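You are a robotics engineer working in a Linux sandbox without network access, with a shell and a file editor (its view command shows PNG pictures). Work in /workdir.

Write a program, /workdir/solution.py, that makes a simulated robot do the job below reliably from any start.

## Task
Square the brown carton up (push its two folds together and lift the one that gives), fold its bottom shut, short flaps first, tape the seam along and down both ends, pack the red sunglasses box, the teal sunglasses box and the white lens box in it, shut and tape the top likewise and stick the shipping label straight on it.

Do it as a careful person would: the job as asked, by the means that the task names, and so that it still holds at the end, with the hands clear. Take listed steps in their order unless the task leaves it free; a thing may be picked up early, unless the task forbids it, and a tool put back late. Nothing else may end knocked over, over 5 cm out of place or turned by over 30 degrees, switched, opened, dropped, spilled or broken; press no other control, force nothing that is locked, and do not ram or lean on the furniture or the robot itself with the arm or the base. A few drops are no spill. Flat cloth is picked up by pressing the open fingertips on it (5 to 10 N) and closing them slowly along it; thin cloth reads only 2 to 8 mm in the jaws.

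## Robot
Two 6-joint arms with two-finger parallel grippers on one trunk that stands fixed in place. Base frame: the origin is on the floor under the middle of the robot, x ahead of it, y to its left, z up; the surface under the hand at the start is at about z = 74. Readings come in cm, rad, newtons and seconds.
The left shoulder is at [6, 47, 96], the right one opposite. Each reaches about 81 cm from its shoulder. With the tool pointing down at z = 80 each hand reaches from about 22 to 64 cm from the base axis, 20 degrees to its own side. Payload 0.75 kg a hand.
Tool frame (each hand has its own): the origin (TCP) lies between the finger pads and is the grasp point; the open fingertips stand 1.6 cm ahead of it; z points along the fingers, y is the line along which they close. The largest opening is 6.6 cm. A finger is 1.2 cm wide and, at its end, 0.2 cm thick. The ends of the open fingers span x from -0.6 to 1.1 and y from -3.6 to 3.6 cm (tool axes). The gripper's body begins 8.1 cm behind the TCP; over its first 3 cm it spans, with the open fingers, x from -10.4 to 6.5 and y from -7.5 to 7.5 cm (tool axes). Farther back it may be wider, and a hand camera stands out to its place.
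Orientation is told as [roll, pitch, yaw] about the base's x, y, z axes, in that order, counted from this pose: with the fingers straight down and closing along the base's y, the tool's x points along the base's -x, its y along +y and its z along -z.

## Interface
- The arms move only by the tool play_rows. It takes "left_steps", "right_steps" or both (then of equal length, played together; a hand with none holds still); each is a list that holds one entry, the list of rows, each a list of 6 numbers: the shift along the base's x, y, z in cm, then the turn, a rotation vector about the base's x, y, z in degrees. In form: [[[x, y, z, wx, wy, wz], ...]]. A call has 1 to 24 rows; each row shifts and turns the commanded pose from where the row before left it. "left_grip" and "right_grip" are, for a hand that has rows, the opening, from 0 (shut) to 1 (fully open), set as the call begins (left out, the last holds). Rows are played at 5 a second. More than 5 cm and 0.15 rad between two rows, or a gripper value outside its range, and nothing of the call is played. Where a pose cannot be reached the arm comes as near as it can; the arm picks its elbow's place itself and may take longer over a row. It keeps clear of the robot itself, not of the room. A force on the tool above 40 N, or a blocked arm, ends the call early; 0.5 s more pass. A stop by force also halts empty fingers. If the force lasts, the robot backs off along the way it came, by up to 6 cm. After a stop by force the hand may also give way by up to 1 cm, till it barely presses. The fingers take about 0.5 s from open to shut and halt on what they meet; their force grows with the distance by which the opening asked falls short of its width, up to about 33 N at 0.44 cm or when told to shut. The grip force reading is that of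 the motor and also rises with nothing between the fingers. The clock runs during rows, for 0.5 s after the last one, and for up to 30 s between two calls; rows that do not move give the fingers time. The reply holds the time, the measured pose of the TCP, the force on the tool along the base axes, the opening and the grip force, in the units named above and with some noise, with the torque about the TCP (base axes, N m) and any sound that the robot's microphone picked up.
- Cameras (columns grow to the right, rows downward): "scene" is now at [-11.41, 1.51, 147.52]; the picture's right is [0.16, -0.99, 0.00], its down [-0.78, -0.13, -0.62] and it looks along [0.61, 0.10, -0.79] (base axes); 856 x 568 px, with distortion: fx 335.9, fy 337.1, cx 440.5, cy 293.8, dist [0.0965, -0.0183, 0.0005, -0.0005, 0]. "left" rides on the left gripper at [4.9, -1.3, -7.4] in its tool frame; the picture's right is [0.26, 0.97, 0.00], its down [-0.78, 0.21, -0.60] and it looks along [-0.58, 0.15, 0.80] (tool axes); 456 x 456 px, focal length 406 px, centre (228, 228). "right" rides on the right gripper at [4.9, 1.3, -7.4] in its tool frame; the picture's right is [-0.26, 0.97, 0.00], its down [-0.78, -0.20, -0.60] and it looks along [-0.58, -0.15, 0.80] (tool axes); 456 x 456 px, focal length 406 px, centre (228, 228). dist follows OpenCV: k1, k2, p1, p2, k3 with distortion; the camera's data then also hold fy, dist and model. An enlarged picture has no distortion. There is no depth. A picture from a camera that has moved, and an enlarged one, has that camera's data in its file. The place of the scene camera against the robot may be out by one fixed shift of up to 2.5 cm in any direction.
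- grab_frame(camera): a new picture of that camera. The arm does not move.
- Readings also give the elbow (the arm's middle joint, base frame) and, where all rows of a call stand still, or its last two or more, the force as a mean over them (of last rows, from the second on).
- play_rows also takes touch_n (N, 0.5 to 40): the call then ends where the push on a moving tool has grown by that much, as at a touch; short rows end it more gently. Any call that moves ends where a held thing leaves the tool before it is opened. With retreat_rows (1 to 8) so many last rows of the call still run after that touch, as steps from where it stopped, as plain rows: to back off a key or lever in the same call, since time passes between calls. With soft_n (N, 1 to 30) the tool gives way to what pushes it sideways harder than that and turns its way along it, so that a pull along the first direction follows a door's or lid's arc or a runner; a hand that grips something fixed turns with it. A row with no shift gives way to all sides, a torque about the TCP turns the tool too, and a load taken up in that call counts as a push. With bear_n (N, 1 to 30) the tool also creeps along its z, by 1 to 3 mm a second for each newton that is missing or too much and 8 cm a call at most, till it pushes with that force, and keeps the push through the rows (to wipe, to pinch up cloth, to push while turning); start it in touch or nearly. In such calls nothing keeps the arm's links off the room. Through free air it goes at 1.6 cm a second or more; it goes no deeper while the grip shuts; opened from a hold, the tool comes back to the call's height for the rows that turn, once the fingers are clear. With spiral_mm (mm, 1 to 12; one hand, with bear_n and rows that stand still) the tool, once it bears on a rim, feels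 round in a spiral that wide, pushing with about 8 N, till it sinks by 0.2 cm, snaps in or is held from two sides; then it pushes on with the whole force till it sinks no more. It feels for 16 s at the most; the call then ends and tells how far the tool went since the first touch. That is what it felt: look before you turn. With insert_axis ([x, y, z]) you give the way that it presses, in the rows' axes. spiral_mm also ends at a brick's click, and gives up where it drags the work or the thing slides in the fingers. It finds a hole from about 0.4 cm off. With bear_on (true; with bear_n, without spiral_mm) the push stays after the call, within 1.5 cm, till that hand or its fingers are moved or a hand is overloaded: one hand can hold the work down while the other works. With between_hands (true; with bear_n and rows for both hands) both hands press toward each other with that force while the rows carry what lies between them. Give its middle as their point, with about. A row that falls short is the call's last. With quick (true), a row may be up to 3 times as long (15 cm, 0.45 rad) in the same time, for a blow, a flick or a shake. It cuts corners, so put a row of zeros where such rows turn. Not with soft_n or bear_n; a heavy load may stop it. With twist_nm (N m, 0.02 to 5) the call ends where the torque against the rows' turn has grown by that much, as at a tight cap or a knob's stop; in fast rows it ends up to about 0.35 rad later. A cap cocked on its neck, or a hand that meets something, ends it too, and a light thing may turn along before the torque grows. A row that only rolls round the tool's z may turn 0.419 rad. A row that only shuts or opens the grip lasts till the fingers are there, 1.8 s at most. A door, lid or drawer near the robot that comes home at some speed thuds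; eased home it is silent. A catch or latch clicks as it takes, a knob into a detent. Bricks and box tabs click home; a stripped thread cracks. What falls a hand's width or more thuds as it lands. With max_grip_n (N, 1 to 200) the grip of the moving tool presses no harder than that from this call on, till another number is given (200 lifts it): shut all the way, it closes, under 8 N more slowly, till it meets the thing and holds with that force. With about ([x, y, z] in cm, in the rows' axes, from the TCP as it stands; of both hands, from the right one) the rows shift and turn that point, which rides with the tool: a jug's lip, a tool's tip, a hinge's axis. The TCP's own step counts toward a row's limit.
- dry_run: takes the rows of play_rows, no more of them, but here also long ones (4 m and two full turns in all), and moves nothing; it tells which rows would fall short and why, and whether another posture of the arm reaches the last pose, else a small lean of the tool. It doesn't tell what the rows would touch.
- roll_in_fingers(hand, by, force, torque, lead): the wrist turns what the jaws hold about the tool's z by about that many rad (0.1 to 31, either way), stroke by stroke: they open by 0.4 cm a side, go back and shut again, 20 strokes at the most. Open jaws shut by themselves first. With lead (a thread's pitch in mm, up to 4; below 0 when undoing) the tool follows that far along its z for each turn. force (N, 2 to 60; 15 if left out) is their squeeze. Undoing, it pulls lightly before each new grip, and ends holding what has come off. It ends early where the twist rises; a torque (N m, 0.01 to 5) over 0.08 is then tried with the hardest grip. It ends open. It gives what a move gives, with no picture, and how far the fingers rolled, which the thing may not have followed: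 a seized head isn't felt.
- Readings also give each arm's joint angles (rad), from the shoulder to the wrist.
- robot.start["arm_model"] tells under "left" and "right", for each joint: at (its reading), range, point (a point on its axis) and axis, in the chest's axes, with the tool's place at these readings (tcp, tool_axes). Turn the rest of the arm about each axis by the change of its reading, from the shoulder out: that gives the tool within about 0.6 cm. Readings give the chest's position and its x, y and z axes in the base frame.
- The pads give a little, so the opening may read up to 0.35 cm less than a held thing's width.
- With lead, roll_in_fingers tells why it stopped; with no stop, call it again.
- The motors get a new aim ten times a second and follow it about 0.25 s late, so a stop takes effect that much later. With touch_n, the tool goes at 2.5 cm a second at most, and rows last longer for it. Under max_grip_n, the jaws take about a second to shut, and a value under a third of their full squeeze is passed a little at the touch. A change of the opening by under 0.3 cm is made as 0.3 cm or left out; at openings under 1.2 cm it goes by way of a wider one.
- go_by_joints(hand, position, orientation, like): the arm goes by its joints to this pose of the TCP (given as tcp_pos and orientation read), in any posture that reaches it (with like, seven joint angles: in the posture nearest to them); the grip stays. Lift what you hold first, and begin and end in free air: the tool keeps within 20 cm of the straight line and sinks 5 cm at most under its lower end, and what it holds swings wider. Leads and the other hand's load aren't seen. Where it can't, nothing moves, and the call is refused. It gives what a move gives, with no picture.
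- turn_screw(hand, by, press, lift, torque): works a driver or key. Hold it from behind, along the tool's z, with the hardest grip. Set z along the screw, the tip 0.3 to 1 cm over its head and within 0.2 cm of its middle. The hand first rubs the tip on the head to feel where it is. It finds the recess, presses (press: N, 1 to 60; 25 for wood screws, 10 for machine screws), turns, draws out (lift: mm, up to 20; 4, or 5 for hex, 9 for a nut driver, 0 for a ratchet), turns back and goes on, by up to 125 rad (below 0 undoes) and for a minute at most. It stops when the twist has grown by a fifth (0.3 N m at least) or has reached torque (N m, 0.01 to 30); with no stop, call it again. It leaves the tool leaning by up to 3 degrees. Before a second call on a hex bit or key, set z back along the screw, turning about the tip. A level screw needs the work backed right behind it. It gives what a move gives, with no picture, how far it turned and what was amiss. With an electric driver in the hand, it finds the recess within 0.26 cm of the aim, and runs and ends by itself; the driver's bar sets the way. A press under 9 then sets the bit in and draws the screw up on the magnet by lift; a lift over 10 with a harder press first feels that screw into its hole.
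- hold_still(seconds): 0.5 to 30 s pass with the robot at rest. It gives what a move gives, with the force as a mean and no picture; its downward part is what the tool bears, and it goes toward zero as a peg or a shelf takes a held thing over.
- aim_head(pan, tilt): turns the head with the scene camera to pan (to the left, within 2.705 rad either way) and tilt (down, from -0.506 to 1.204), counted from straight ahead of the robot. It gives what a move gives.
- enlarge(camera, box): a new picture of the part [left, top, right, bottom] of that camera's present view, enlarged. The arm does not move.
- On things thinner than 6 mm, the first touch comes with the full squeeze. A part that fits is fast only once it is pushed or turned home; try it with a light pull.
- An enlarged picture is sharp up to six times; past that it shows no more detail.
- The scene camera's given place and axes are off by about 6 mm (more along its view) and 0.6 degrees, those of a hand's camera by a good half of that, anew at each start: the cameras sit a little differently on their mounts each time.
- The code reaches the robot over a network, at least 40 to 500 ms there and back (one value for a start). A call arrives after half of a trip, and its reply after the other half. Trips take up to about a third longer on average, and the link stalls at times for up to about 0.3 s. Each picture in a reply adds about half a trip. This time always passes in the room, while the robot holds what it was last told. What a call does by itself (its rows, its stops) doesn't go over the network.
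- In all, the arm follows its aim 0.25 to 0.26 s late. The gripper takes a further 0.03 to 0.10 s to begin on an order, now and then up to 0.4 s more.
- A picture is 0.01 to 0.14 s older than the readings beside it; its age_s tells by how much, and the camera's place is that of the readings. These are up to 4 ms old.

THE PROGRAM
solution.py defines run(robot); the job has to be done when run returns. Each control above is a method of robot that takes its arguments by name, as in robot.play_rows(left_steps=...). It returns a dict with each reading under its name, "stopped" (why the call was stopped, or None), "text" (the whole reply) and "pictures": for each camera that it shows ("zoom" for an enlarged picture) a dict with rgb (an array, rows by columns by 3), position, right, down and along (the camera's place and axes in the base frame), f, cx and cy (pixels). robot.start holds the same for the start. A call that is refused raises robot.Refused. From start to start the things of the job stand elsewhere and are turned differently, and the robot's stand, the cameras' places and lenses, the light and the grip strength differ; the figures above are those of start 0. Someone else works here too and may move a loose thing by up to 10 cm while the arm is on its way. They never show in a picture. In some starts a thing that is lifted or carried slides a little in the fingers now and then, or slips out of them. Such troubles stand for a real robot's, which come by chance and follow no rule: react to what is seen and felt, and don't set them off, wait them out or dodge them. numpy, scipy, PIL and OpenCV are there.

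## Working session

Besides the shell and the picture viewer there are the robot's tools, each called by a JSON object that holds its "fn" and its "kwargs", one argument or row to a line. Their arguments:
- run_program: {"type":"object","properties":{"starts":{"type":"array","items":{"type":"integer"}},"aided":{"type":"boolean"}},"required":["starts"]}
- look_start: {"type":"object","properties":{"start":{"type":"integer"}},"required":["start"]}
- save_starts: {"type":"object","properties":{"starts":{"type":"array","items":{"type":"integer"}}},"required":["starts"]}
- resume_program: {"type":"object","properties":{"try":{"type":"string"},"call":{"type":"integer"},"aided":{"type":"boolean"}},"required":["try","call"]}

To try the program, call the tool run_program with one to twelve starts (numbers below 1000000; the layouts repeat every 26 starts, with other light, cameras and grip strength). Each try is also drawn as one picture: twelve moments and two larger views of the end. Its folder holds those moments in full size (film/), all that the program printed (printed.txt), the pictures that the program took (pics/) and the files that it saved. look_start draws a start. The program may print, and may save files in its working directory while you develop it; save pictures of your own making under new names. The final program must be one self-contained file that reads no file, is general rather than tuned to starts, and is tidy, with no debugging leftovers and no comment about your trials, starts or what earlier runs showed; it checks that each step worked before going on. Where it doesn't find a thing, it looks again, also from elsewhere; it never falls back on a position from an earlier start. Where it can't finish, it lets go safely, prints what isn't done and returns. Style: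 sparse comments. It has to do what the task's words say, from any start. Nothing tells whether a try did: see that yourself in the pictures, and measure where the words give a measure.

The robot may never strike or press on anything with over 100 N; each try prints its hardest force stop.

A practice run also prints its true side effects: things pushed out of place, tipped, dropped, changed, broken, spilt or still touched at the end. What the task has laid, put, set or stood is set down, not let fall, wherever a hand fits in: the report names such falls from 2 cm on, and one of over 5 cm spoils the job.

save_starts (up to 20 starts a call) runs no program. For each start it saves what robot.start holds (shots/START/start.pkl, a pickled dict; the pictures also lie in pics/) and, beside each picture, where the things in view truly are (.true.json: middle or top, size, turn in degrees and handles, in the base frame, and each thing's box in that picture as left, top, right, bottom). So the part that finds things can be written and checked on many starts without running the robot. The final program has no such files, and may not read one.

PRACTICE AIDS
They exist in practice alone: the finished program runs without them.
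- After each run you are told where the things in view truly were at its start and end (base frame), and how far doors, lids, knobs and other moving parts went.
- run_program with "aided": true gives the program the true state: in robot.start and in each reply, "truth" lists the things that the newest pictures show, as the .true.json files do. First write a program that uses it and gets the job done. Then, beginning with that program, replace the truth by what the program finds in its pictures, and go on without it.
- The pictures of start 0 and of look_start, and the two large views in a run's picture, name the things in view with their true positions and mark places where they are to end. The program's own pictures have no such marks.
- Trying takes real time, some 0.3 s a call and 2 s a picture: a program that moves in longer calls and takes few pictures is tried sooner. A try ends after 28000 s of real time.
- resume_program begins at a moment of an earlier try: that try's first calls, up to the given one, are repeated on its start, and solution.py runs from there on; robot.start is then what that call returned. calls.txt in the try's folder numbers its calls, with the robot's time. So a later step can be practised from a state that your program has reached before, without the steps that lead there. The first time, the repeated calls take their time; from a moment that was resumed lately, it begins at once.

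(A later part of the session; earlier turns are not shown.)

```bash
cd /workdir && sed -n 283,380p src/50_job.py
```

```text
        if norm(level(goal.centre - K.middle, 0)) > 1:
            zones.append(Item((K.middle + goal.centre) / 2, (K.yaw + goal.yaw) / 2, FLAT).block(2))
        for name in sorted(BOXES, key=lambda n: -self.items[n].centre[1]):
            item = self.items[name]
            hinders = min(distance(item.outline(), b).min() for b in zones) < -0.7
            if hinders or name not in self.parked and not self.handy(name, item, 0.6):
                try:
                    self.park(name, zones)
                    return True
                except NoWay:
                    if hinders:
                        raise

    def shift_flat(self, goal):
        """Drags the flat carton along the table under the open fingertips of both hands."""
        K, rig = self.carton, self.rig
        flat, Q = Item(K.middle, K.yaw, FLAT), turn(EZ, goal.yaw - K.yaw)

        def options(side):
            for y, yaw, lean, roll in product((0, -8), range(-60, 61, 30), (0, 15, 30, 45), (0, 180)):
                R = leaning(azimuth(K.middle - SHOULDER[side]) + yaw, lean, roll)
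                start, end = (place.at(-16.5 if side == "left" else 10, y, 0.4) for place in (flat, goal))
                yield lean / 50 + abs(yaw) / 300 - y / 16, [tip(start + 7 * EZ, R), tip(start, R), tip(end, Q @ R), tip(end + 7 * EZ, Q @ R)], (y, yaw, lean, roll)

        plan = self.pair(options, self.around("carton"), 6.0)
        paths = {s: plan[s][0] for s in SIDES}
        self.approach(paths, 6.0)
        rig.move({s: shifted(paths[s][1], 1.5 * EZ) for s in SIDES}, speed=8)
        for s in SIDES:
            rig.touch(s, -4 * EZ)
        lag = {s: rig.pose(s)[0] - paths[s][1][0] - 0.7 * EZ for s in SIDES}
        rig.move({s: shifted(paths[s][2], lag[s]) for s in SIDES}, speed=5, turning=12)
        rig.move({s: shifted(rig.aim[s], level(paths[s][2][0] + lag[s] - rig.pose(s)[0], 0)) for s in SIDES}, speed=3)
        rig.move({s: shifted(rig.aim[s], 7 * EZ) for s in SIDES})

    def open_up(self):
        """Pushes the folds together and lifts the right one. The height of that push has to be right within millimetres."""
        K, rig = self.carton, self.rig
        a, foot = K.a, K.foot + 2.5 * K.up
        stop, start, crease = foot - 13.2 * a, foot + 31.4 * a, foot + 12 * a + 0.4 * EZ
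        upright = Carton.lying(K.foot - a, K.yaw, 84).blocks()
        options = []
        for yaw, lean, roll in product(range(-60, 61, 20), (18, 25, 32, 39, 46), range(0, 360, 15)):
            R = leaning(K.yaw + yaw, lean, roll)
            cost = 6 * max(0, abs(slope(R, a) + 0.15) - 0.08) + 8 * max(0, leading(R, a) - 0.22) + abs(yaw) / 200
            for more in (0, 10, 20):
                late = tip(stop, turn(K.up, -more) @ R)
                if cost < 2.5 and clearance(arm_balls("left", *late), upright) > -0.3:
                    options.append((cost + more / 60, [tip(stop + 8 * EZ, R), tip(stop, R), late], (yaw, lean, roll, round(slope(R, a), 2), round(leading(R, a), 2))))
                    break
        left, _ = self.plan("left", options, self.around("carton"))

        def lifting(t):
            R = leaning(K.yaw + 180, np.interp(t, [15, 50, 80], [23, 45, 52]))
            return tip(crease + np.interp(t, [10, 45], [14.3, 15.3]) * (cos(t) * a + sin(t) * EZ), R)

        R = lifting(0)[1]
        self.approach({"right": [tip(start + 9 * EZ, R), tip(start, R), lifting(50), lifting(85)], "left": left}, 0)
        rig.move({"left": shifted(left[1], 2 * EZ), "right": tip(start + 2.5 * EZ, R)}, speed=8)
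        ground = [rig.touch(side, -5 * EZ) for side in SIDES]
        if any(p is None or abs(p[2] - TABLE) > 1.6 for p in ground):
            raise Trouble("no table beside the carton")
        self.eye.calibrate(*SIDES)
        if K.corner > 24:
            return rig.nudge("right", 6 * a + 10 * EZ, speed=8)
        floor, lift, heights = rig.tip("right")[2], 0.1, [0.33, 0.43, 0.25, 0.38]

        def lag():
            return (rig.pose("right")[0] - rig.aim["right"][0]) @ a

        def span():
            return norm(rig.tip("right") - rig.tip("left"))

        for _ in range(14):
            ready = tip(level(start, floor + lift), R)
            rig.move({"right": [tip(level(start, floor - 0.8), R), ready]}, speed=2)
            rig.nudge("right", -6.3 * a, speed=3)
            pushed, above, blocked = rig.aim["right"], rig.tip("right")[2] - floor, lag() > 1.0
            note("push", round(above, 2), round(lag(), 2))
            if K.corner > 7 or blocked and -0.12 < above - heights[0] < 0.17:
                flat = span()
                rig.move({"right": [shifted(pushed, 4 * EZ), lifting(25), lifting(35)]}, speed=3)
                note("lift", round(lag(), 2), round(flat, 1), round(span() - flat, 2), rig.force("right"))
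                if K.corner > 7 or span() < flat - 0.7 and lag() > 0.25:
                    break
                rig.move({"right": [shifted(lifting(25), 3 * a), shifted(ready, 3 * EZ)]}, speed=5)
                heights.append(heights.pop(0))
            elif not blocked:
                rig.move({"right": [shifted(pushed, 2 * EZ), shifted(ready, 2 * EZ)]}, speed=5)
            lift += np.clip(heights[0] - above, -0.6, 0.35)
            rig.move({"right": ready}, speed=3)
        else:
            return rig.move({side: shifted(rig.aim[side], 8 * EZ) for side in SIDES})
        crease = crease + ((rig.tip("left") - crease) @ a + 24.2) * a
        late = shifted(left[2], rig.aim["left"][0] - left[1][0] + 0.4 * a)
        rig.move({"right": lifting(48)}, speed=5)
        rig.move({"right": lifting(60), "left": late}, speed=5)
        rig.move({"right": arc(lifting, 60, 86)}, speed=5)
```

```bash
cd /workdir && cat src/70_label.py src/80_run.py dev/log.py
```

```text
    # ------------------------------------------------------------ the label

    def label_place(self, k):
        """On one of the long top flaps, along the seam."""
        K = self.carton
        goal = Item(K.top, K.yaw + 180 * (cos(K.yaw - SEAM) > 0), LABEL)
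        goal.centre = K.top + 4.0 * k * goal.axes[:, 1]
        return goal

    def pressing(self, goal, others=None):
        options = []
        for lean, aside, q in product((10, 20, 30, 40), range(-30, 31, 15), (1, -1)):
            R = tool(-cos(lean) * EZ - sin(lean) * goal.axes[:, 0] + sin(aside) * goal.axes[:, 1], q * goal.axes[:, 1])
            options.append((abs(lean - 20) / 60 + abs(aside) / 20, [tip(goal.at(x, 0, z), R) for x, z in ((4, 7), (2.5, 0), (-4.5, 0))]))
        return self.plan("right", options, self.around("carton"), 4.0, others)

    def take_label(self, label, goal):
        """Pinches the label's free end and draws it off the feeder. Gives the hand's turn against the label."""
        rig, way = self.rig, label.axes[:, 0]
        grip = level(label.at(-4.6, 0, 0), LABEL_HEIGHT)
        options = []
        for aside, q, dip in product((0, -15, 15, -30, 30), (1, -1), (18, 25)):
            hold = tool(heading(aside), q * EZ)
            R = label.axes @ turn(EY, dip) @ hold
            path = [tip(grip - back * way + up * EZ, R) for back, up in ((5, 8), (4, 0), (0, 0), (4, 3), (8, 10))]
            path += [tip(goal.at(-4.4, 0, z), goal.axes @ turn(EY, 30) @ hold) for z in (14, 0)]
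            options.append((abs(aside) / 30 + dip / 50, path, hold, (aside, q, dip)))
        path, hold, _ = self.plan("left", options, self.around("carton"), 3.0)
        self.enter("left", path, 3.5)
        rig.move({"left": path[1]}, speed=6)
        rig.settle("left", path[1][0])
        rig.nudge("left", 4 * way, speed=4)
        rig.grip("left", 0, max_grip_n=200)
        self.eye.show("pinched", grip, 9)
        rig.move({"left": path[3:5]}, speed=3)
        return hold

    def lay_label(self, goal, hold):
        """Lets the label's far end down first, and holds that while the finger comes off the glue."""
        rig, way = self.rig, goal.axes[:, 0]

        def held(droop):
            return tip(goal.at(5.6 - 10 * cos(droop), 0, 10 * sin(droop)), goal.axes @ turn(EY, 30) @ hold)

        press = self.pressing(goal, [arm_balls("left", *held(8), 3.0)] * 2 + [arm_balls("left", *REST["left"])])
        self.approach({"left": [shifted(held(45), 6 * EZ), held(5)]}, None)
        rig.move({"left": shifted(held(45), 2.5 * EZ)}, speed=4)
        rig.settle("left", held(45)[0] + 2.5 * EZ)
        lag = level(rig.aim["left"][0] - held(45)[0], 0)
        rig.move({"left": [shifted(held(t), lag) for t in (45, 32, 20, 10)]}, speed=2.5)
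        self.enter("right", press, 4.0)
        rig.move({"right": shifted(press[1], 2 * EZ)}, speed=5)
        rig.touch("right", -4 * EZ)
        rig.nudge("right", -1.6 * EZ, speed=3)
        self.eye.show("pressed", goal.centre, 10)
        rig.grip("left", 1.5)
        rig.nudge("left", -4.5 * way, speed=2)
        self.eye.show("left", goal.centre, 10)
        rig.nudge("left", -3 * way + 6 * EZ, speed=6)
        rig.nudge("right", 7 * EZ, speed=6)

    def rub_label(self, label):
        rig, press = self.rig, self.pressing(label)
        self.approach({"right": press}, 4.0)
        rig.move({"right": tip(label.at(4.5, 0, 2), press[1][1])}, speed=6)
        rig.touch("right", -4 * EZ)
        depth = rig.tip("right")[2] - label.centre[2] - 1.5
        rig.move({"right": [tip(label.at(x, 0, depth + z), press[1][1]) for x in np.linspace(4.5, -4.5, 5) for z in (3.5, 0, 0, 3.5)]}, speed=4)
        rig.nudge("right", 5 * EZ)

    # ------------------------------------------------------------ the steps: each looks, does what is missing and tells when all is done

    def showings(self, side, view):
        """Varied poses in which the shut fingertips stand out against the table, in an order that is quick to go through."""
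        dice, found = np.random.default_rng(0), []
        blocks = self.around() + [block((50, 0, TABLE), np.eye(3), (70, 200, 19))]
        dark = ndimage.maximum_filter(blur(view.colour("black"), 1), int(7 * view.pixels_per_cm(vec(40, 0, TABLE))))
        for _ in range(4000):
            p = dice.uniform((24, -60, 86), (50, 25, 102))
            ray, z = unit(p - view.origin), leaning(dice.uniform(-180, 180), dice.uniform(10, 90))[:, 2]
            behind = view.on_plane(view.project(p), TABLE)
            if abs(z @ ray) > cos(45) or view.at(dark, p) > 0.7 or behind[0] > self.near + 46 or not 4 < self.edge - behind[1] < 116:
                continue
            for pose in (tip(p, tool(z, k * np.cross(z, ray))) for k in (1, -1)):
                balls, q = arm_balls(side, *pose)[6:], postures(side, *pose)[0][0]
                d = balls[:, :3] - p
                hiding = (d @ ray < 0) & (np.linalg.norm(np.cross(d, ray), axis=1) < balls[:, 3] + 2.5)
                if not hiding.any() and margin(side, [pose], q)[0] > 20 and merit(side, [pose], blocks, floor=1.5) > 1.5:
                    found.append((q[3], pose))
                    break
            if len(found) == 14:
                break
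        return [pose for _, pose in sorted(found, key=lambda f: f[0])], blocks

    def calibrate(self):
        rig = self.rig
        rig.state = rig.robot.aim_head(pan=0.0, tilt=0.9)
        self.rest()
        self.near, self.edge = self.eye.table()
        view = self.eye.scene()
        for side in SIDES:
            poses, blocks = self.showings(side, view)
            for pose in poses:
                try:
                    rig.travel(side, [pose], blocks, 0)
                except NoWay:
                    continue
                self.eye.fingertips(side)
            self.rest(side)
        if min(sum(s[0] == side for s in self.eye.sightings) for side in SIDES) < 5:
            raise Trouble("the fingertips aren't to be seen")
        self.eye.calibrate()
        self.near, self.edge = self.eye.table()
        return True

    def look(self):
        self.rest()
        mishaps = [Carton.lying(PLACE, -90, 90 if self.taped else 20, self.taped > 0), self.station(ON_BOTTOM if self.taped else ON_FLAPS)]
        self.carton = self.eye.carton(self.carton or Carton.lying(PLACE, -90, 2), self.seen + mishaps[:1 + len(self.seen)])
        self.seen = [self.carton]
        return self.carton

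    def off(self, goal):
        K = self.carton
        return norm(level(K.middle - goal.middle, 0)) + abs(wrap(K.yaw - goal.yaw, 180)) / 4

    def prepare(self):
        self.look()
        self.find_gun()
        self.find_label()
        self.find_boxes()
        elsewhere, goal = self.flat_spot()
        if self.make_room(goal):
            return False
        if not elsewhere or self.done.count("drag") > 3:
            return True
        self.done.append("drag")
        self.shift_flat(goal)

    def stand(self):
        K = self.look()
        if K.up[2] > 0.5:
            return True
        if K.corner < 65:
            self.open_up()
            self.carton = K = self.eye.carton(self.carton)
        if K.corner >= 26 - 5 * min(3, self.done.count("open")):
            self.stand_up([Carton(vec(max(38, self.near + 13), y, ON_FLAPS), heading(yaw), corner=45) for y, yaw in ((-5, -62), (-7, -50), (-2, -76), (-5, -76))])

    def shut(self):
        K = self.look()
        goal, cramped, self.cramped = self.station(K.middle[2]), self.cramped, False
        short, long = ([K.flaps[kind, k] for k in (-1, 1)] for kind in ("short", "long"))
        if K.lies:
            self.turn_over() if self.taped else self.stand()
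        elif max(short) < 20 and (abs(K.corner - 90) > 4 or self.off(goal) > 3.5 - 2 * cramped):
            self.square(goal)
        elif self.off(goal) > 7 - 5 * cramped:
            self.shift(goal)
        elif min(short) < 22:
            self.fold()
        elif min(short) < 66 and max(long) < 25 and self.done.count("tuck") < 2:
            self.tuck(134 if K.middle[2] == ON_FLAPS else 127)
        elif min(long) < 25 and "press" not in self.done:
            self.bend_long([k for k in (-1, 1) if K.flaps["long", k] < 25], max(long) < 25)
        elif self.done.count("press") < 1 + (min(long) < 42):
            self.press_long()
        else:
            return True

    def tape(self):
        K = self.look()
        stroke, cramped, self.cramped = Stroke(self.eye, K), self.cramped, False
        found, goal = self.tape_seen(stroke), self.station(K.middle[2])
        if found.all():
            self.taped += 1
            return True
        if K.sealed and found[:12].sum() < 4:
            K.flaps = dict(zip(FLAPS, (86.0, 86.0, 55.0, 55.0)))
            return False
        if self.off(goal) > 2 and (cramped or K.middle[0] < self.near + 9.5 or roomiest("right", stroke.path())[0] < 10):
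            return self.shift(goal)
        self.take_gun()
        self.lay_tape(stroke)
        self.return_gun()

    def turn_over(self):
        K, P = self.look(), self.packing_place
        if K.middle[2] == ON_BOTTOM:
            return True
        if K.middle[2] == ON_FLAPS:
            return self.tip_over()
        W = self.station(ON_BOTTOM)
        self.stand_up([Carton(P.middle + t * (W.middle - P.middle), heading(P.yaw + t * wrap(W.yaw - P.yaw, 180))) for t in (0, 0.3, 0.6, 1)])

    def fill(self):
        K = self.look()
        if self.off(self.packing_place) > 3 and len(self.packed) < len(BOXES):
            return self.square(self.packing_place)
        if set(BOXES) - set(self.items):
            self.packed = self.eye.inside(self.peek("left", K.middle, far=28), K)
            self.rest()
        missing = [name for name in BOXES if name not in self.packed]
        if not missing:
            return True
        self.find_boxes()
        try:
            self.pack(missing[0], LANES[missing[0]])
        except NoWay:
            if missing[0] not in self.items:
                raise
            self.park(missing[0], self.work_zones())

    def stick(self):
        K = self.look()
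        label = self.eye.label_on(K)
        if label:
            self.rub_label(label)
            return True
        self.find_label()
        goal = self.label_place(-1)
        self.lay_label(goal, self.take_label(self.label, goal))

    def let_go(self):
        """Puts down what the hands hold and takes them away."""
        rig = self.rig
        if "gun" not in self.items and rig.gap("right") > 1:
            rig.nudge("right", 8 * EZ, speed=5)
            self.return_gun()
        for side in SIDES:
            rig.grip(side, max(3.0, min(OPEN, rig.gap(side) + 2)))
            rig.load[side] = np.zeros((0, 4))
        self.rest()

    def persist(self, step, rounds):
        troubles = 0
        for _ in range(rounds):
            try:
                mark(self, step.__name__)
                if step():
                    return self.done.clear()
            except (Trouble, self.rig.robot.Refused) as trouble:
                print("%s: %s" % (step.__name__, trouble))
                note("TROUBLE", self.rig.robot.n, trouble)
                troubles, self.cramped = troubles + 1, isinstance(trouble, NoWay)
                if troubles > TROUBLES:
                    raise
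                self.let_go()
        raise Trouble("it doesn't come right")

    def steps(self):
        return [("find the hands in the camera's view", self.calibrate, 2), ("make room for the work", self.prepare, 16), ("square the carton up", self.stand, 8),
                ("fold the bottom shut", self.shut, 14), ("tape the bottom", self.tape, 7),
                ("turn the carton over", self.turn_over, 6), ("pack the boxes", self.fill, 14),
                ("fold the top shut", self.shut, 14), ("tape the top", self.tape, 7), ("stick the label on", self.stick, 6)]


np.set_printoptions(suppress=True, precision=2, linewidth=200, legacy="1.25")
TRUTH, NOTES = {}, open("notes.txt", "w")


def note(*a):
    print("  ", *a, file=NOTES, flush=True)


class Logged:
    """Writes every call to log.txt."""
    def __init__(self, robot):
        self.r, self.start, self.Refused, self.n, self.f, self.rig = robot, robot.start, robot.Refused, 0, open("log.txt", "w"), None

    def __getattr__(self, name):
        def call(**kw):
            s = getattr(self.r, name)(**kw)
            self.n += 1
            if "truth" in s:
                TRUTH.update({t["name"].replace("brown carton ", ""): dict(t, n=self.n) for t in s["truth"]})
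            line = "%d %s %s" % (self.n, name[:5], {k: (round(v, 2) if isinstance(v, float) else v) for k, v in kw.items() if "steps" not in k and k not in ("position", "orientation", "like", "box")} or "")
            for side in SIDES:
                if side + "_steps" in kw or kw.get("hand") == side or name == "hold_still":
                    R = Rotation.from_euler("xyz", s[side + "_orientation"]).as_matrix() @ DOWN
                    d = np.sum(kw.get(side + "_steps", [[[0] * 6]])[0], 0)
                    line += " %s d%s tip%s F%s g%.1f" % (side[0].upper(), np.round(d[:3], 1), np.round(vec(*s[side + "_tcp_pos"]) + 1.6 * R[:, 2], 1), np.round(s[side + "_wrist_force"]), s[side + "_finger_gap"])
            self.f.write(line + (" STOP " + str(s["stopped"]) if s.get("stopped") else "") + " " + str(s.get("sound", "") or "") + "\n")
            if "out of reach" in s.get("text", ""):
                self.f.write("   TEXT " + " ".join(l for l in s["text"].splitlines() if "reach" in l)[:600] + str([np.degrees(s[k + "_joint angles"]).round() for k in SIDES]) + "\n")
            self.f.flush()
            return s
        return call


def mark(j, tag):
    """A point to resume from."""
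    import pickle
    if not isinstance(j.rig.robot, Logged):
        return
    def flat(o):
        return ("obj", type(o).__name__, {k: v for k, v in o.__dict__.items() if k != "rgb"}) if isinstance(o, (Item, Carton, View)) else {k: flat(v) for k, v in o.items()} if isinstance(o, dict) else type(o)(map(flat, o)) if type(o) in (tuple, list) else o
    n = j.rig.robot.n + globals().get("BASE", 0)
    keep = {"job": flat({k: v for k, v in j.__dict__.items() if k not in ("rig", "eye")}), "order": j.rig.order, "offsets": j.rig.offsets, "lost": j.rig.lost, "load": j.rig.load, "n": n,
            "eye": flat({k: v for k, v in j.eye.__dict__.items() if k in ("correction", "near", "edge", "sightings", "touches")})}
    if keep["eye"].get("frame"): keep["eye"]["frame"] = dict(keep["eye"]["frame"], rgb=np.zeros((568, 856, 3), np.uint8)[:0])
    pickle.dump(keep, open("mark_%d.pkl" % n, "wb"))
    note("MARK", tag, n, "t=%.0f" % j.rig.state["clock"])
    j.rig.robot.f.write("MARK %s\n" % tag)


def resumed(robot):
    import pickle, base64
    global BASE
    def back(o):
        if isinstance(o, tuple) and len(o) == 3 and isinstance(o[0], str) and o[0] == "obj":
            x = object.__new__(globals()[o[1]]); x.__dict__.update(o[2]); return x
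        return {k: back(v) for k, v in o.items()} if isinstance(o, dict) else type(o)(map(back, o)) if type(o) in (tuple, list) else o
    keep = pickle.loads(base64.b64decode(STATE))
    j = Job(Logged(robot))
    j.__dict__.update(back(keep["job"])); j.eye.__dict__.update(back(keep["eye"]))
    j.eye.scene()
    j.rig.order, j.rig.offsets, j.rig.lost, BASE = keep["order"], keep["offsets"], keep["lost"], keep["n"]
    j.rig.load = keep.get("load", j.rig.load)
    return j




def show(self, tag, p=None, r=24):
    t = {k.replace(" flap", "").replace("bottom", "B").replace("top", "T"): round(v["now"]) for k, v in TRUTH.items() if "now" in v and v["n"] >= self.rig.robot.n - 3}
    if any(w in tag for w in SHOW):
        self.zoom(vec(42, -10, 85) if p is None else p, r)
        note("show", tag, self.rig.robot.n)


Eye.show, SHOW, TROUBLES, LAST = show, ("opened", "inside", "over carton", "left", "pressed", "before pinch", "taped"), 2, 99
_persist_look = Job.look


def look(self):
    K = _persist_look(self)
    t = TRUTH.get("brown carton", {})
    a = {k.split()[0][0] + k.split()[1][0]: round(v["now"]) for k, v in TRUTH.items() if "now" in v and v["n"] >= self.rig.robot.n - 2}
    note("LOOK", self.rig.robot.n + globals().get("BASE", 0), "lies" if K.lies else "z%.0f" % K.middle[2], Eye.row(K).round(1), "| truth", t.get("centre"), t.get("yaw"), str(a).replace("'", "").replace(": ", ""))
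    return K


Job.look = look


def run(robot):
    import time
    j = resumed(robot) if "STATE" in globals() and robot.start["clock"] > 1 else Job(Logged(robot))
    try:
        for i, (what, step, rounds) in enumerate(j.steps()):
            if getattr(j, "stage", 0) <= i <= LAST:
                j.stage = i
                j.persist(step, rounds)
        j.rest()
        print("DONE")
    except Trouble as trouble:
        print("FAILED", what, trouble)
    print("cpu", round(time.process_time()))
```

```bash
cd /workdir && cat src/40_eye.py
```

```text
def blobs(mask, least):
    """The pixels (column, row) of each patch, the largest first."""
    count, labels, stats, _ = cv2.connectedComponentsWithStats(mask.astype(np.uint8))
    order = sorted(range(1, count), key=lambda i: -stats[i, 4])
    return [np.argwhere(labels == i)[:, ::-1] for i in order[:6] if stats[i, 4] >= least]


def opened(mask, pixels):
    return cv2.morphologyEx(mask.astype(np.uint8), cv2.MORPH_OPEN, np.ones((int(pixels) | 1,) * 2, np.uint8)) > 0


def filled(pixels):
    """The middle of a patch's hull."""
    m = cv2.moments(cv2.convexHull(pixels.astype(np.int32)))
    return vec(m["m10"], m["m01"]) / max(m["m00"], 1)


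class Eye:
    def __init__(self, rig):
        self.rig, self.correction, self.frame = rig, np.zeros(6), None
        self.sightings, self.touches = [], {}

    # ------------------------------------------------------------ pictures

    def scene(self):
        self.frame = self.rig.robot.grab_frame(camera="scene")["pictures"]["scene"]
        return View(self.frame, self.correction)

    def zoom(self, p, radius, scale=0.5):
        whole = View(self.frame, self.correction)
        half = np.minimum(radius * whole.pixels_per_cm(p) * vec(1.4, 1), whole.size / 2)
        middle = np.clip(whole.project(p), half, whole.size - half)
        box = [int(c) for c in np.r_[middle - half, middle + half]]
        return View(self.rig.robot.enlarge(camera="scene", box=box)["pictures"]["zoom"], self.correction, scale)

    def closer(self, view, p, radius):
        return self.zoom(p, radius) if view.whole else view

    def hand(self, side, scale=0.7):
        picture = self.rig.robot.grab_frame(camera=side)["pictures"][side]
        (p, R), (q, S) = self.rig.reading(side), self.rig.pose(side)
        at = vec(*picture["position"])
        return View(picture, np.r_[q + S @ R.T @ (at - p) - at, rotvec(S @ R.T)], scale)

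    def arms(self, view):
        balls = np.vstack([self.rig.balls(side, tips=True) for side in SIDES])
        if view.origin[0] > 0:
            return ndimage.binary_dilation(view.colour("black") > 0.7, iterations=3)
        near = ndimage.binary_dilation(view.cover(balls + [0, 0, 0, 1.5]) & (view.colour("black") > 0.5), iterations=3)
        return view.cover(balls - [0, 0, 0, 1]) | near

    # ------------------------------------------------------------ the scene camera's place

    def fingertips(self, side):
        """Notes where the foremost corner of the shut fingertips is seen, if it stands out."""
        rig = self.rig
        p, R = rig.tip(side), rig.pose(side)[1]
        view = self.zoom(p - R[:, 2], 7)
        cm, at = view.pixels_per_cm(p), view.project(p)
        way = unit(at - view.project(p - R[:, 2]))
        corner = vec(0.55 * np.sign((view.project(p + R[:, 0]) - at) @ way), 0, 1.6)
        for patch in blobs(opened(view.colour("black") > 0.5, 3), 4 * cm * cm):
            patch = patch[(np.abs((patch - at) @ (way[1], -way[0])) < 3.5 * cm) & ((patch - at) @ way > -5 * cm)]
            if len(patch) > cm * cm:
                along, across = patch @ way, patch @ (way[1], -way[0])
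                end = patch[along > along.max() - 0.15 * cm].mean(0) + 0.14 * cm * way
                widths = [np.ptp(across[along > along.max() - d * cm]) / cm for d in (0.5, 1.5)]
                if widths[0] < 1.2 and 0.9 < widths[1] < 2.6 and norm(end - at) < 4.5 * cm:
                    self.sightings.append((side, rig.angles(side, rig.reading(side)), corner, end, view))
                    return

    def calibrate(self, *touching):
        """Finds the joints' offsets and the scene camera's true place from the sightings, and from fingertips on the table."""
        self.touches.update({side: self.rig.angles(side, self.rig.reading(side)) for side in touching})

        def misses(x):
            found, offsets = [x / np.r_[[1.5] * 3, [0.4] * 3, [1.3] * 12]], dict(zip(SIDES, (x[6:12], x[12:])))
            for side, q, corner, pixel, view in self.sightings:
                p, R = reached(side, q + offsets[side])
                seen = view.project((p + R @ corner - view.origin - x[:3]) @ spin(x[3:6]) + view.origin)
                found.append((seen - pixel) / view.pixels_per_cm(p) / 0.15)
            for side, q in self.touches.items():
                p, R = reached(side, q + offsets[side])
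                found.append([(p[2] + 1.6 * R[2, 2] - 0.55 * abs(R[2, 0]) - TABLE) / 0.2])
            return np.concatenate(found)

        x = least_squares(misses, np.zeros(18), loss="soft_l1", f_scale=1.5).x
        self.correction, self.rig.offsets = x[:6], dict(zip(SIDES, (x[6:12], x[12:])))
        note("calibrated", x, len(self.sightings), np.median(np.abs(0.15 * misses(x)[18:])).round(2), 0.2 * misses(x)[-2:])

    # ------------------------------------------------------------ the table and what lies on it

    def table(self):
        """The table's near and left edge; the stand may hide the near one, so that is reckoned from the far one."""
        view = self.scene()
        xs, ys = np.arange(32, 106, 0.25), np.arange(-92, 58, 0.25)
        rows, columns, _ = view.index(np.stack(np.meshgrid(xs, ys, [TABLE], indexing="ij"), -1)[:, :, 0])
        log = np.log(blur(view.rgb, 0.7)[rows, columns] + 4)
        yellow = log[..., 1] - log[..., 2]

        def end(lines, places, least):
            step = np.median(np.clip(lines[:, :-4] - lines[:, 4:], -0.1, 0.1), axis=0) * (places[2:-2] > least)
            return places[2 + int(np.argmax(ndimage.gaussian_filter1d(step, 2)))]

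        self.edge = end((yellow + 0.3 * log[..., 1])[xs < 84], ys, 22)
        self.near = end(yellow.T[(ys > self.edge - 26) & (ys < self.edge - 2)], xs, 80) - TABLE_DEPTH
        return self.near, self.edge

    def spots(self, view, likeness, z, size, avoid=(), within=None):
        """The places over the table, at this height, where a patch of about this size stands out most."""
        xs, ys = np.arange(self.near - 8, self.near + 48, 0.5), np.arange(self.edge - 124, self.edge + 4, 0.5)
        places = np.stack(np.meshgrid(xs, ys, [z], indexing="ij"), -1)[:, :, 0]
        seen = view.at(likeness, places).astype(np.float32)
        for box in avoid:
            seen *= distance(places, box) > 0
        if within:
            seen *= distance(places, within) < 0
        peaks = blur(seen, 0.7 * size) - 0.7 * blur(seen, 2.2 * size)
        tops = np.argwhere((peaks == ndimage.maximum_filter(peaks, int(2 * size))) & (peaks > max(0.08, 0.4 * peaks.max())))
        return [places[i, j] for i, j in sorted(tops, key=lambda t: -peaks[tuple(t)])[:8]]

    def sheet(self, view, p, yaw):
        view = self.closer(view, p, 11)
        match = Match(view, p, "white", 0.25, self.arms(view) & (view.origin[0] < 0))
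        q, score, share = match.search(lambda q: box_panels(q, LABEL, p[2]), (p[0], p[1], yaw), (1.5, 1.5, 25), 1200)
        label = Item(q, q[2], LABEL)
        label.centre[2] = p[2]
        note("sheet", q, score, share)
        return label if share > 0.55 and score > 20 else None

    def label_on_feeder(self, view):
        dark, front = blur(view.colour("black"), 1), np.array([(-3.5, y, -z) for y in (-2, 0, 2) for z in (4, 5, 6)])
        spots = [p for p in self.spots(view, view.colour("white"), LABEL_HEIGHT, 8) if view.at(dark, p + front).mean() > 0.25]
        return next(filter(None, (self.sheet(view, p, 0) for p in spots)), None)

    def label_on(self, K):
        view = self.scene()
        spots = self.spots(view, view.colour("white"), K.top[2], 8, within=block(K.top, K.axes, (26, 19, 2)))
        return self.sheet(view, spots[0], K.yaw) if spots else None

    def hub(self, view):
        """The red hub of the tape roll of the lying gun."""
        cm, found = view.pixels_per_cm(vec(48, -50, 80)), []
        red = blobs(opened(view.colour("red") > 0.5, 3), 8 * cm * cm)
        for ring in blobs(view.colour("orange") > 0.5, 8 * cm * cm):
            hull = cv2.convexHull(ring.astype(np.int32))
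            found += [view.on_plane(filled(p), TABLE + GUN[2]) for p in red if cv2.pointPolygonTest(hull, tuple(filled(p)), False) > 0]
        return found[0] if found else None

    def gun(self, view):
        hub = self.hub(view)
        if hub is None:
            return None
        view = self.closer(view, hub - 5 * EX, 15)
        hub = self.hub(view) if self.hub(view) is not None else hub
        for patch in blobs(view.colour("red") > 0.5, 12 * view.pixels_per_cm(hub) ** 2):
            handle = view.on_plane(patch.mean(0), TABLE + 3)
            if 9 < norm(level(hub - handle, 0)) < 17:
                match = Match(view, handle, "red", 0.4, self.arms(view))
                q = match.search(lambda q: box_panels(q, GUN_HANDLE, TABLE + 1.3), (*handle[:2], azimuth(hub - handle)), (1, 1, 12), 600)[0]
                yaw = azimuth(hub - level(q, 0)) - azimuth(vec(*GUN_PARTS[1][0]) - GUN_PARTS[0][0])
                note("gun", q, hub, yaw)
                if abs(wrap(q[2] - yaw)) < 12:
                    return Item(hub - turn(EZ, q[2]) @ GUN_PARTS[1][0], q[2], GUN)
        return None

    def gun_held(self, hold):
        """How the gun sits in the right hand."""
        p, R = self.rig.pose("right")

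        def shape(holds):
            middles, axes = gun_in_hand(holds)
            return p + middles @ R.T, R @ axes

        middle, axes = shape(hold)
        view = self.zoom(middle + axes @ (7, -1, 0), 14)
        match = GunMatch(view, middle, "red", 2, np.zeros(view.rgb.shape[:2], bool))
        seen, _, share = match.search(shape, hold, (0.8, 0.5, 5, 6))
        note("held", seen, share)
        return seen if share > 0.58 and np.abs(seen[2:]).max() < 25 else hold

    @staticmethod
    def fit_box(match, name, guess, spread, size):
        q, score, share = match.search(lambda q: box_panels(q, size, TABLE, name != "white"), guess, spread, 600)
        return score * (1.06 if tuple(size) == BOXES[name] else 1), share, Item(q, q[2], size)

    def boxes(self, view, names, avoid, K):
        """The boxes on the table, on whichever face they lie."""
        found = {}
        before = self.shape(K)(self.row(K)[None])[0][0] if K.corner > 14 else ()
        match = Match(view, vec(45, 10, TABLE), "red", 0.4, self.arms(view), before)
        for name in names:
            x, y, z = BOXES[name]
            likeness = view.colour(name)
            match.colour = 0.4 * (2 * likeness - 1)
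            fits = [self.fit_box(match, name, (p[0], p[1], 0), (x / 10, x / 10, 60), BOXES[name]) for p in self.spots(view, likeness, TABLE + 3.5, (x + y) / 2.5, avoid)]
            for _, _, item in sorted(fits, key=lambda f: -f[0])[:2]:
                close = self.closer(view, item.centre, x / 2 + 5)
                fine = Match(close, item.centre, name, 0.4, self.arms(close), before)
                fits = [self.fit_box(fine, name, (*item.centre[:2], item.yaw), (0.6, 0.6, 8), size) for size in [(x, y, z), (x, z, y)] + [(y, z, x), (z, y, x)] * (x < 10)]
                score, share, item = max(fits, key=lambda f: f[0])
                note("box", name, [(round(f[0]), round(f[1], 2)) for f in fits])
                if share > 0.5 and score > 1.5 * x:
                    found[name] = item
                    break
        return found

    def inside(self, view, K):
        """The boxes that are to be seen in the open carton."""
        grid = K.middle + np.array(list(product(np.arange(-11, 11.1, 0.5), np.arange(-7.5, 7.6, 0.5), [-0.8]))) @ K.axes.T
        areas = {name: 0.25 * view.at(opened(view.colour(name) > 0.5, view.pixels_per_cm(K.middle) * 0.6), grid).sum() for name in BOXES}
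        note("inside", areas)
        return {name for name, area in areas.items() if area > 5}

    # ------------------------------------------------------------ the carton

    @staticmethod
    def shape(K):
        return lambda q: carton_panels(q, None if K.lies else K.middle[2], K.based, K.sealed)

    @staticmethod
    def row(K):
        return vec(*(K.foot if K.lies else K.middle)[:2], K.yaw, K.corner, *K.flaps.values())

    def fit_carton(self, match, K, far=1.0):
        fixed, free = K.sealed or K.lies and not K.based, not K.based and min(K.flaps.values()) < 60
        spread = (4 * far, 4 * far, 12 * far, (9 + 9 * K.lies) * far * free) + (12 * (not fixed),) * 4
        q, score, share = match.search(self.shape(K), self.row(K), spread, int(2500 * far))
        if K.lies:
            seen, share = Carton.lying(q, wrap(q[2]), max(q[3], 2), K.based), share / np.interp(q[3], [6, 14], [0.62, 1])
        else:
            seen = Carton(level(q, K.middle[2]), heading(q[2]), EZ, q[3], dict(zip(FLAPS, q[4:])))
        return score, share, seen

    def carton(self, K, others=()):
        """The carton near where it is expected; else anywhere, and also as it may be after a mishap if that fits much better."""
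        view = self.zoom(K.middle, 27)
        score, share, seen = self.fit_carton(Match(view, K.middle, "brown", 0.08, self.arms(view)), K)
        note("carton", round(score), round(share, 2))
        if share < 0.6 or norm(seen.middle - K.middle) > 8:
            view = self.zoom(vec(42, -10, TABLE + 6), 38, 0.7)
            match = Match(view, K.middle, "brown", 0.08, self.arms(view))
            fits = [self.fit_carton(match, other, 2.5) for other in (seen, *others)]
            note("wide", [(round(f[0]), round(f[1], 2)) for f in fits])
            score, share, seen = max(fits, key=lambda f: f[0] * (1.25 if f is fits[0] else 1))
        if share < 0.4:
            raise Trouble("the carton isn't to be seen")
        return seen

    def moved(self, shape, row, p, radius, colour, weight, least=1.3):
        """The new row of a shape that is clearly seen somewhere else than where it was, else None."""
        view, fixed = self.zoom(p, radius), [0] * (len(row) - 3)
        match = Match(view, p, colour, weight, self.arms(view))
        q, score, _ = match.search(shape, row, [4, 4, 10] + fixed, 1500)
        here = match.search(shape, row, [0.2, 0.2, 0.5] + fixed, 30)[1]
        note("moved?", colour, (q - row)[:3], round(score), round(here))
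        return tuple(q) if norm((q - row)[:3] / (1, 1, 4)) > least and score > here + 0.3 * least * radius else None

    def carton_moved(self, K, least=1.3):
        return self.moved(self.shape(K), self.row(K), K.middle, 27, "brown", 0.08, least)

    def box_moved(self, name, item):
        return self.moved(lambda q: box_panels(q, item.size, TABLE, name != "white"), vec(*item.centre[:2], item.yaw), item.centre, 16, name, 0.4)

    def tape_on(self, view, points, across):
        """Whether each of the points has tape on it."""
        orange = view.colour("orange")
        return np.mean([view.at(orange, np.array(points) + d * across) for d in np.linspace(-1.2, 1.2, 5)], axis=0) > 0.4
```

```bash
cd /workdir && cat src/10_core.py
```

```text
"""Squares up a carton, shuts and tapes it, packs it and labels it. Lengths are in cm, angles in degrees."""
from itertools import product

import cv2
import numpy as np
from scipy import ndimage
from scipy.optimize import least_squares, minimize
from scipy.spatial.transform import Rotation

TABLE, TABLE_DEPTH = 74.0, 70.0
EX, EY, EZ = np.eye(3)
DOWN = np.diag([-1.0, 1.0, -1.0])
SIDES = ("left", "right")
OPEN = 6.6


class Trouble(Exception):
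    """A step did not work."""


class NoWay(Trouble):
    """An arm can't get there."""


class Slipped(Trouble):
    """What a hand held has left it."""


# ---------------------------------------------------------------- geometry

def vec(*v):
    return np.array(v, float)


def norm(v):
    return float(np.linalg.norm(v))


def unit(v):
    return np.asarray(v, float) / (norm(v) + 1e-12)


def sin(deg):
    return np.sin(np.radians(deg))


def cos(deg):
    return np.cos(np.radians(deg))


def spin(w):
    return cv2.Rodrigues(np.radians(np.asarray(w, float)))[0]


def turn(axis, deg):
    return spin(unit(axis) * deg)


def rotvec(R):
    return np.degrees(Rotation.from_matrix(R).as_rotvec())


def wrap(a, period=360.0):
    return (a + period / 2) % period - period / 2


def heading(deg):
    return vec(cos(deg), sin(deg), 0)


def azimuth(v):
    return float(np.degrees(np.arctan2(v[1], v[0])))


def level(p, z):
    return vec(p[0], p[1], z)


def tool(z, y):
    """Tool axes with the fingers along z, closing as nearly as possible along y."""
    z = unit(z)
    y = unit(y - z * np.dot(y, z))
    return np.column_stack([np.cross(y, z), y, z])


def leaning(yaw, lean, roll=0.0):
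    """Fingers down, leaning toward the heading yaw; without roll the hand camera is below."""
    return turn(EZ, yaw) @ turn(EY, -lean) @ DOWN @ turn(EZ, roll)


def tip(p, R):
    """The pose that puts the fingertips at p."""
    return p - 1.6 * R[:, 2], R


def shifted(pose, d):
    return pose[0] + d, pose[1]


def backed(pose, d):
    return shifted(pose, -d * pose[1][:, 2])


def between(path, cm=3.0, deg=6.0):
    yield path[0]
    for (p, R), (q, S) in zip(path, path[1:]):
        w = rotvec(S @ R.T)
        n = int(max(norm(q - p) / cm, norm(w) / deg)) + 1
        for t in np.arange(1, n + 1) / n:
            yield p + t * (q - p), spin(t * w) @ R


# ---------------------------------------------------------------- the arms

SHOULDER = {"left": vec(6, 47, 96), "right": vec(6, -47, 96)}
UPPER, FORE, HAND, CRANK = 30.594, 30.0, 20.0, 11.31
LIMITS = np.array([[-175, 175], [-104, 70], [16, 178], [-175, 175], [-105, 126], [-175, 175]], float)
SENSE = {"left": vec(-1, 1, 1, -1, 1, -1), "right": np.ones(6)}
FLANGE = np.array([[0, 0, -1.0], [0, 1, 0], [1, 0, 0]])


def elbow(side, q):
    return SHOULDER[side] + UPPER * (heading(q[0]) * sin(q[1] + CRANK) + EZ * cos(q[1] + CRANK))


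def forearm(q):
    return turn(EZ, q[0]) @ turn(EY, q[1] + q[2] - 90)


def reached(side, q):
    F = forearm(q)
    R = F @ turn(EX, q[3]) @ turn(EY, q[4]) @ turn(EX, q[5]) @ FLANGE.T
    return elbow(side, q) + FORE * F[:, 0] + HAND * R[:, 2], R


def postures(side, p, R):
    """The two elbow-up sets of joint angles of a pose, and the reach that is left."""
    w = p - HAND * R[:, 2] - SHOULDER[side]
    d = norm(w)
    bend = np.degrees(np.arccos(np.clip((d * d - UPPER ** 2 - FORE ** 2) / (2 * UPPER * FORE), -1, 1)))
    upper = np.degrees(np.arctan2(np.hypot(w[0], w[1]), w[2]) - np.arctan2(FORE * sin(bend), UPPER + FORE * cos(bend)))
    arm = [azimuth(w), upper - CRANK, bend + CRANK]
    M = forearm(arm).T @ R @ FLANGE
    a, b, c = np.degrees([np.arctan2(M[1, 0], -M[2, 0]), np.arccos(np.clip(M[0, 0], -1, 1)), np.arctan2(M[0, 1], M[0, 2])])
    return [vec(*arm, a, b, c), vec(*arm, wrap(a + 180), -b, wrap(c + 180))], UPPER + FORE - d


def within(side, p, R):
    """The pose itself, or the nearest that the arm reaches."""
    w = p - HAND * R[:, 2] - SHOULDER[side]
    return p - unit(w) * max(0.0, norm(w) - UPPER - FORE + 0.5), R


def margin(side, path, q):
    """The least room that the joints keep along a path begun in the posture q, and the last posture."""
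    least = 90.0
    for p, R in between(path):
        both, spare = postures(side, p, R)
        both = [q + wrap(c - q) for c in both]
        step = [np.abs(c - q)[3:].sum() for c in both]
        q = both[int(np.argmin(step))]
        least = min(least, (q - LIMITS[:, 0]).min(), (LIMITS[:, 1] - q).min(), 10 * (spare - 0.4), 110 - min(step), abs(q[4]))
    return least, q


def roomiest(side, path):
    """The most room that a path can be followed with, and the posture to begin it in."""
    return max(((margin(side, path, q)[0], q) for q in postures(side, *path[0])[0]), key=lambda m: m[0])


def arm_balls(side, p, R, gap=0.0, tips=False):
    """Hand and forearm as balls (x, y, z, radius); the last two centimetres of the fingers only with tips."""
    finger = [(0.3, 0.7)] * tips + [(3.2, 0.9), (5.3, 1.4), (7.6, 1.8)]
    hand = [(-0.1 * d, k * (gap / 2 + 0.8 * r), 1.6 - d, r) for k in (-1, 1) for d, r in finger]
    hand += [(x, y, -9.8, 1.8) for x in (-0.7, 0.7) for y in (-5.7, -2.9, 0, 2.9, 5.7)]
    hand += [(x, y, -10.2, 2.0) for x in (-8.4, -5.4) for y in (-0.6, 0.6)]
    hand += [(4.9, -1.3 if side == "left" else 1.3, -8.0, 1.7), (0, 0, -13.5, 3.4), (0, 0, -17, 3.4), (0, 0, -20.5, 3.6)]
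    balls = np.array(hand)
    balls[:, :3] = p + balls[:, :3] @ R.T
    fore = np.linspace(p - HAND * R[:, 2], elbow(side, postures(side, p, R)[0][0]), 6)[1:]
    return np.vstack([balls, np.c_[fore, np.full(5, 3.4)]])


def block(centre, axes, size):
    return np.asarray(centre, float), np.asarray(axes, float), np.asarray(size, float) / 2


STAND = [block((-13, 0, 41.7), np.eye(3), (60, 200, 83.4))] + [block(p - 6 * EZ, np.eye(3), (13, 13, 16)) for p in SHOULDER.values()]


def distance(points, box):
    centre, axes, half = box
    d = np.abs((points - centre) @ axes) - half
    return np.linalg.norm(np.maximum(d, 0), axis=-1) + np.minimum(d.max(-1), 0)


def clearance(balls, blocks, other=None):
    least = (balls[:, 2] - balls[:, 3] + np.where(balls[:, 3] < 1.5, 0.8, -0.5)).min() - TABLE
    for box in blocks:
        least = min(least, (distance(balls[:, :3], box) - balls[:, 3]).min())
    if other is not None:
        apart = np.linalg.norm(balls[:, None, :3] - other[:, :3], axis=2) - balls[:, None, 3] - other[:, 3]
        least = min(least, apart.min() - 2.0)
    return least


def merit(side, path, blocks, gap=0.0, others=None, floor=-9.0):
    """How well a path suits an arm, up to 2: the lesser of its clearance and a tenth of its joints' room."""
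    least = min(2.0, *(postures(side, p, R)[1] - 0.4 for p, R in path))
    for i, (p, R) in enumerate(path):
        if least < floor:
            return least
        other = None if others is None else others[min(i, len(others) - 1)]
        least = min(least, clearance(arm_balls(side, p, R, gap), blocks, other))
    return least if least < floor else min(least, roomiest(side, path)[0] / 10)


def choose(side, options, blocks, gap=0.0, others=None):
    """Of the options (cost, path, anything), the one whose merit exceeds its cost most; its merit comes first."""
    best, score = None, -np.inf
    for option in sorted(options, key=lambda o: o[0]):
        if 2.0 - option[0] <= score:
            break
        m = merit(side, option[1], blocks, gap, others, score + option[0])
        if m - option[0] - 3 * (m < 0) > score:
            best, score = (m, *option[1:]), m - option[0] - 3 * (m < 0)
    return best


class Rig:
    """Moves the arms. Readings and orders are in the motors' terms; all else is corrected for the joints' offsets."""

    def __init__(self, robot):
        self.robot, self.state = robot, robot.start
        self.order, self.lost = {s: self.reading(s) for s in SIDES}, set()
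        self.offsets = dict.fromkeys(SIDES, np.zeros(6))
        self.load = dict.fromkeys(SIDES, np.zeros((0, 4)))

    def reading(self, side):
        R = Rotation.from_euler("xyz", self.state[side + "_orientation"]).as_matrix() @ DOWN
        return vec(*self.state[side + "_tcp_pos"]), R

    def angles(self, side, pose):
        return postures(side, *pose)[0][int(self.joints(side)[4] < 0)]

    def corrected(self, side, pose, way=1):
        return reached(side, self.angles(side, pose) + way * self.offsets[side])

    def pose(self, side):
        return self.corrected(side, self.reading(side))

    @property
    def aim(self):
        return {s: self.corrected(s, self.order[s]) for s in SIDES}

    def tip(self, side):
        p, R = self.pose(side)
        return p + 1.6 * R[:, 2]

    def force(self, side):
        return vec(*self.state[side + "_wrist_force"])

    def gap(self, side):
        return self.state[side + "_finger_gap"]

    def joints(self, side):
        q = np.degrees(np.delete(self.state[side + "_joint angles"], 2))
        return q * SENSE[side] + self.offsets[side]

    def balls(self, side, pose=None, gap=None, tips=False):
        """An arm and what it holds, as it stands or at a pose."""
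        p, R = pose or self.pose(side)
        load = np.c_[p + self.load[side][:, :3] @ R.T, self.load[side][:, 3]]
        return np.vstack([arm_balls(side, p, R, self.gap(side) if gap is None else gap, tips), load])

    def move(self, paths, speed=12.0, turning=35.0, gaps=None, **options):
        """Follows a pose or a list of poses with each hand named. With touch_n it tells whether it was stopped."""
        paths = {s: p if isinstance(p, list) else [p] for s, p in paths.items()}
        rows, at = {s: [] for s in paths}, dict(self.order)
        for k in range(max(map(len, paths.values()))):
            legs = {}
            for s, path in paths.items():
                p, R = self.corrected(s, within(s, *path[min(k, len(path) - 1)]), -1)
                legs[s], at[s] = np.r_[p - at[s][0], rotvec(R @ at[s][1].T)], (p, R)
            seconds = max(max(norm(d[:3]) / speed, norm(d[3:]) / turning) for d in legs.values())
            n = max(1, int(np.ceil(5 * seconds - 1e-6)))
            for s, d in legs.items():
                rows[s] += [(d / n).tolist()] * n
        for i in range(0, max(map(len, rows.values())), 24):
            call = {s + "_steps": [r[i:i + 24]] for s, r in rows.items()}
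            call.update({s + "_grip": float(np.clip(g / OPEN, 0, 1)) for s, g in (gaps or {}).items()})
            self.state = self.robot.play_rows(**call, **options)
            stop, short = self.state["stopped"] or "", "out of reach" in self.state["text"]
            if "as much as was asked" in stop and not short:
                for s in paths:
                    (p, R), (q, S) = self.order[s], at[s]
                    t = (self.reading(s)[0] - p) @ (q - p) / (norm(q - p) ** 2 + 1e-9)
                    self.order[s] = p + t * (q - p), spin(t * rotvec(S @ R.T)) @ R
                self.lost.update(paths)
                return True
            if stop or short:
                self.order.update({s: self.reading(s) for s in paths})
                self.lost.update(paths)
                raise (Slipped if "left the tool" in stop else Trouble)(stop) if stop else NoWay("a pose is out of reach")
        self.order = at
        if "bear_n" in options:
            self.order.update({s: self.reading(s) for s in paths})
            self.lost.update(paths)
        return False

    def nudge(self, side, d, **options):
        return self.move({side: shifted(self.aim[side], d)}, **options)

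    def grip(self, side, gap, **options):
        self.move({side: self.aim[side]}, gaps={side: gap}, **options)

    def wait(self, seconds):
        self.state = self.robot.hold_still(seconds=seconds)

    def settle(self, side, p):
        """Takes up the lag that the joints' friction leaves."""
        lag = p - self.pose(side)[0]
        if norm(lag) > 0.15:
            self.nudge(side, lag * min(1.0, 1.5 / norm(lag)), speed=4)

    def touch(self, side, d, newtons=7):
        """Feels along d. Friction can pass for a touch, so a firmer push has to stop at the same place. Gives the fingertips' place."""
        end, way, last = self.tip(side) + d, unit(d), None
        for _ in range(12):
            left = (end - self.tip(side)) @ way
            if left < 0.1:
                return None
            if self.nudge(side, (left + 0.6 + (last is not None)) * way, speed=2, touch_n=newtons + 5 * (last is not None)):
                if last is not None and (self.tip(side) - last) @ way < 0.2:
                    break
                last = self.tip(side)
        return self.tip(side)

    def hop(self, side, q, halvings=3):
        p, R = reached(side, q - self.offsets[side])
        like = np.radians(np.insert((q - self.offsets[side]) * SENSE[side], 2, 0))
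        try:
            self.state = self.robot.go_by_joints(hand=side, position=p.tolist(), like=like.tolist(),
                                                 orientation=Rotation.from_matrix(R @ DOWN).as_euler("xyz").tolist())
        except self.robot.Refused as refusal:
            if not halvings:
                raise Trouble(str(refusal))
            self.hop(side, (self.joints(side) + q) / 2, halvings - 1)
            return self.hop(side, q, halvings - 1)
        if self.state["stopped"]:
            self.order[side] = self.reading(side)
            raise (Slipped if "left the tool" in self.state["stopped"] else Trouble)(self.state["stopped"])
        self.order[side] = p, R
        self.lost.discard(side)

    def travel(self, side, path, blocks, gap=None):
        """Goes through free air to the first pose of a path, in a posture that can follow the whole of it."""
        for _ in range(2):
            try:
                return self.route(side, path, blocks, gap)
            except NoWay:
                q = self.joints(side)
                q[1:3] += max(0, 40 - q[2]) * vec(-0.6, 1)
                self.hop(side, np.clip(q, LIMITS[:, 0] + 8, LIMITS[:, 1] - 8))
        self.route(side, path, blocks, gap)

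    def route(self, side, path, blocks, gap):
        other = self.balls(SIDES[side == "left"])

        def free(q):
            return clearance(self.balls(side, reached(side, q), gap, True), blocks, other)

        for _ in range(3):
            pose = self.pose(side)
            ways = [2.5 * way for way in (0 * EZ, EZ, -pose[1][:, 2])]
            rooms = [clearance(self.balls(side, shifted(pose, 2 * way), None, True), blocks, other) for way in ways]
            if rooms[0] > 1.2 or max(rooms) < rooms[0] + 0.5:
                break
            self.nudge(side, ways[int(np.argmax(rooms))], speed=8)
        now = self.joints(side)
        room, goal = roomiest(side, path)
        for q in postures(side, *path[0])[0]:
            if q[4] * now[4] > 0 and margin(side, path, q)[0] >= min(room, 20):
                goal = q
        gap = self.gap(side) if gap is None else gap
        if gap < self.gap(side) - 0.3 or gap > self.gap(side) + 0.3 and free(now) > 1:
            self.grip(side, gap)

        def steps(a, b):
            return np.linspace(a, b, int(np.abs((b - a) * [1.6, 1.6, 1.4, 1, 1, 0.8]).max() / 7) + 2)[1:]

        def raised(q, yaw, reach):
            return np.r_[yaw, postures(side, SHOULDER[side] + vec(reach, 0, 12), DOWN)[0][0][1:3], q[3:]]

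        def lifted(q, height):
            p, R = reached(side, q)
            both, spare = postures(side, p + height * EZ, R)
            return min((q + wrap(c - q) for c in both), key=lambda c: np.abs(c - q).sum())

        routes = [[goal]] if goal[4] * now[4] > 0 else []
        for height in (4, 8) if routes else ():
            route = [lifted(now, height), lifted(goal, height), goal]
            routes += [route] * all((LIMITS[:, 0] + 3 < q).all() and (q < LIMITS[:, 1] - 3).all() for q in route)
        for reach in (42, 34, 26):
            up, down = raised(now, now[0], reach), raised(goal, goal[0], reach)
            if goal[4] * now[4] > 0:
                routes += [[down, goal], [up, goal], [up, down, goal]]
            routes += [[up, raised(now, now[0] / 3, reach), raised(goal, now[0] / 3, reach), down, goal]]
        needed = min(3.0, free(now) - 0.3, free(goal) - 0.3)
        dice, fixed, score, best = np.random.default_rng(0), len(routes), min(needed, 0), None
        for i in range(fixed + 200):
            if i >= fixed:
                via = np.linspace(now, goal, 5)[1:4:2] + dice.normal(size=(2, 6)) * (14, 12, 12, 25, 12, 25)
                routes.append([*np.clip(via, LIMITS[:, 0] + 8, LIMITS[:, 1] - 8), goal])
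            least = needed
            for q in np.vstack([steps(a, b) for a, b in zip([now] + routes[i], routes[i])]):
                least = min(least, free(q))
                if least < score:
                    break
            else:
                score, best = least, routes[i]
            if best and (score >= needed or i >= fixed - 1 and score > 1):
                break
        if not best:
            raise NoWay("no free way for the %s arm" % side)
        route, poses = best, []
        pace = dict(speed=10, turning=20) if len(self.load[side]) else dict(speed=24, turning=42)
        for a, b in zip([now] + route, route):
            if a[4] * b[4] > 0 and min(abs(a[4]), abs(b[4])) > 12:
                poses += [reached(side, q) for q in steps(a, b)]
                continue
            if poses:
                self.move({side: poses}, **pace)
            poses = []
            self.hop(side, b)
        self.move({side: poses + [path[0]]}, **pace)
        if gap > self.gap(side) + 0.3:
            self.grip(side, gap)
        if side in self.lost and free(goal) > 1.5:
            self.hop(side, goal)
```

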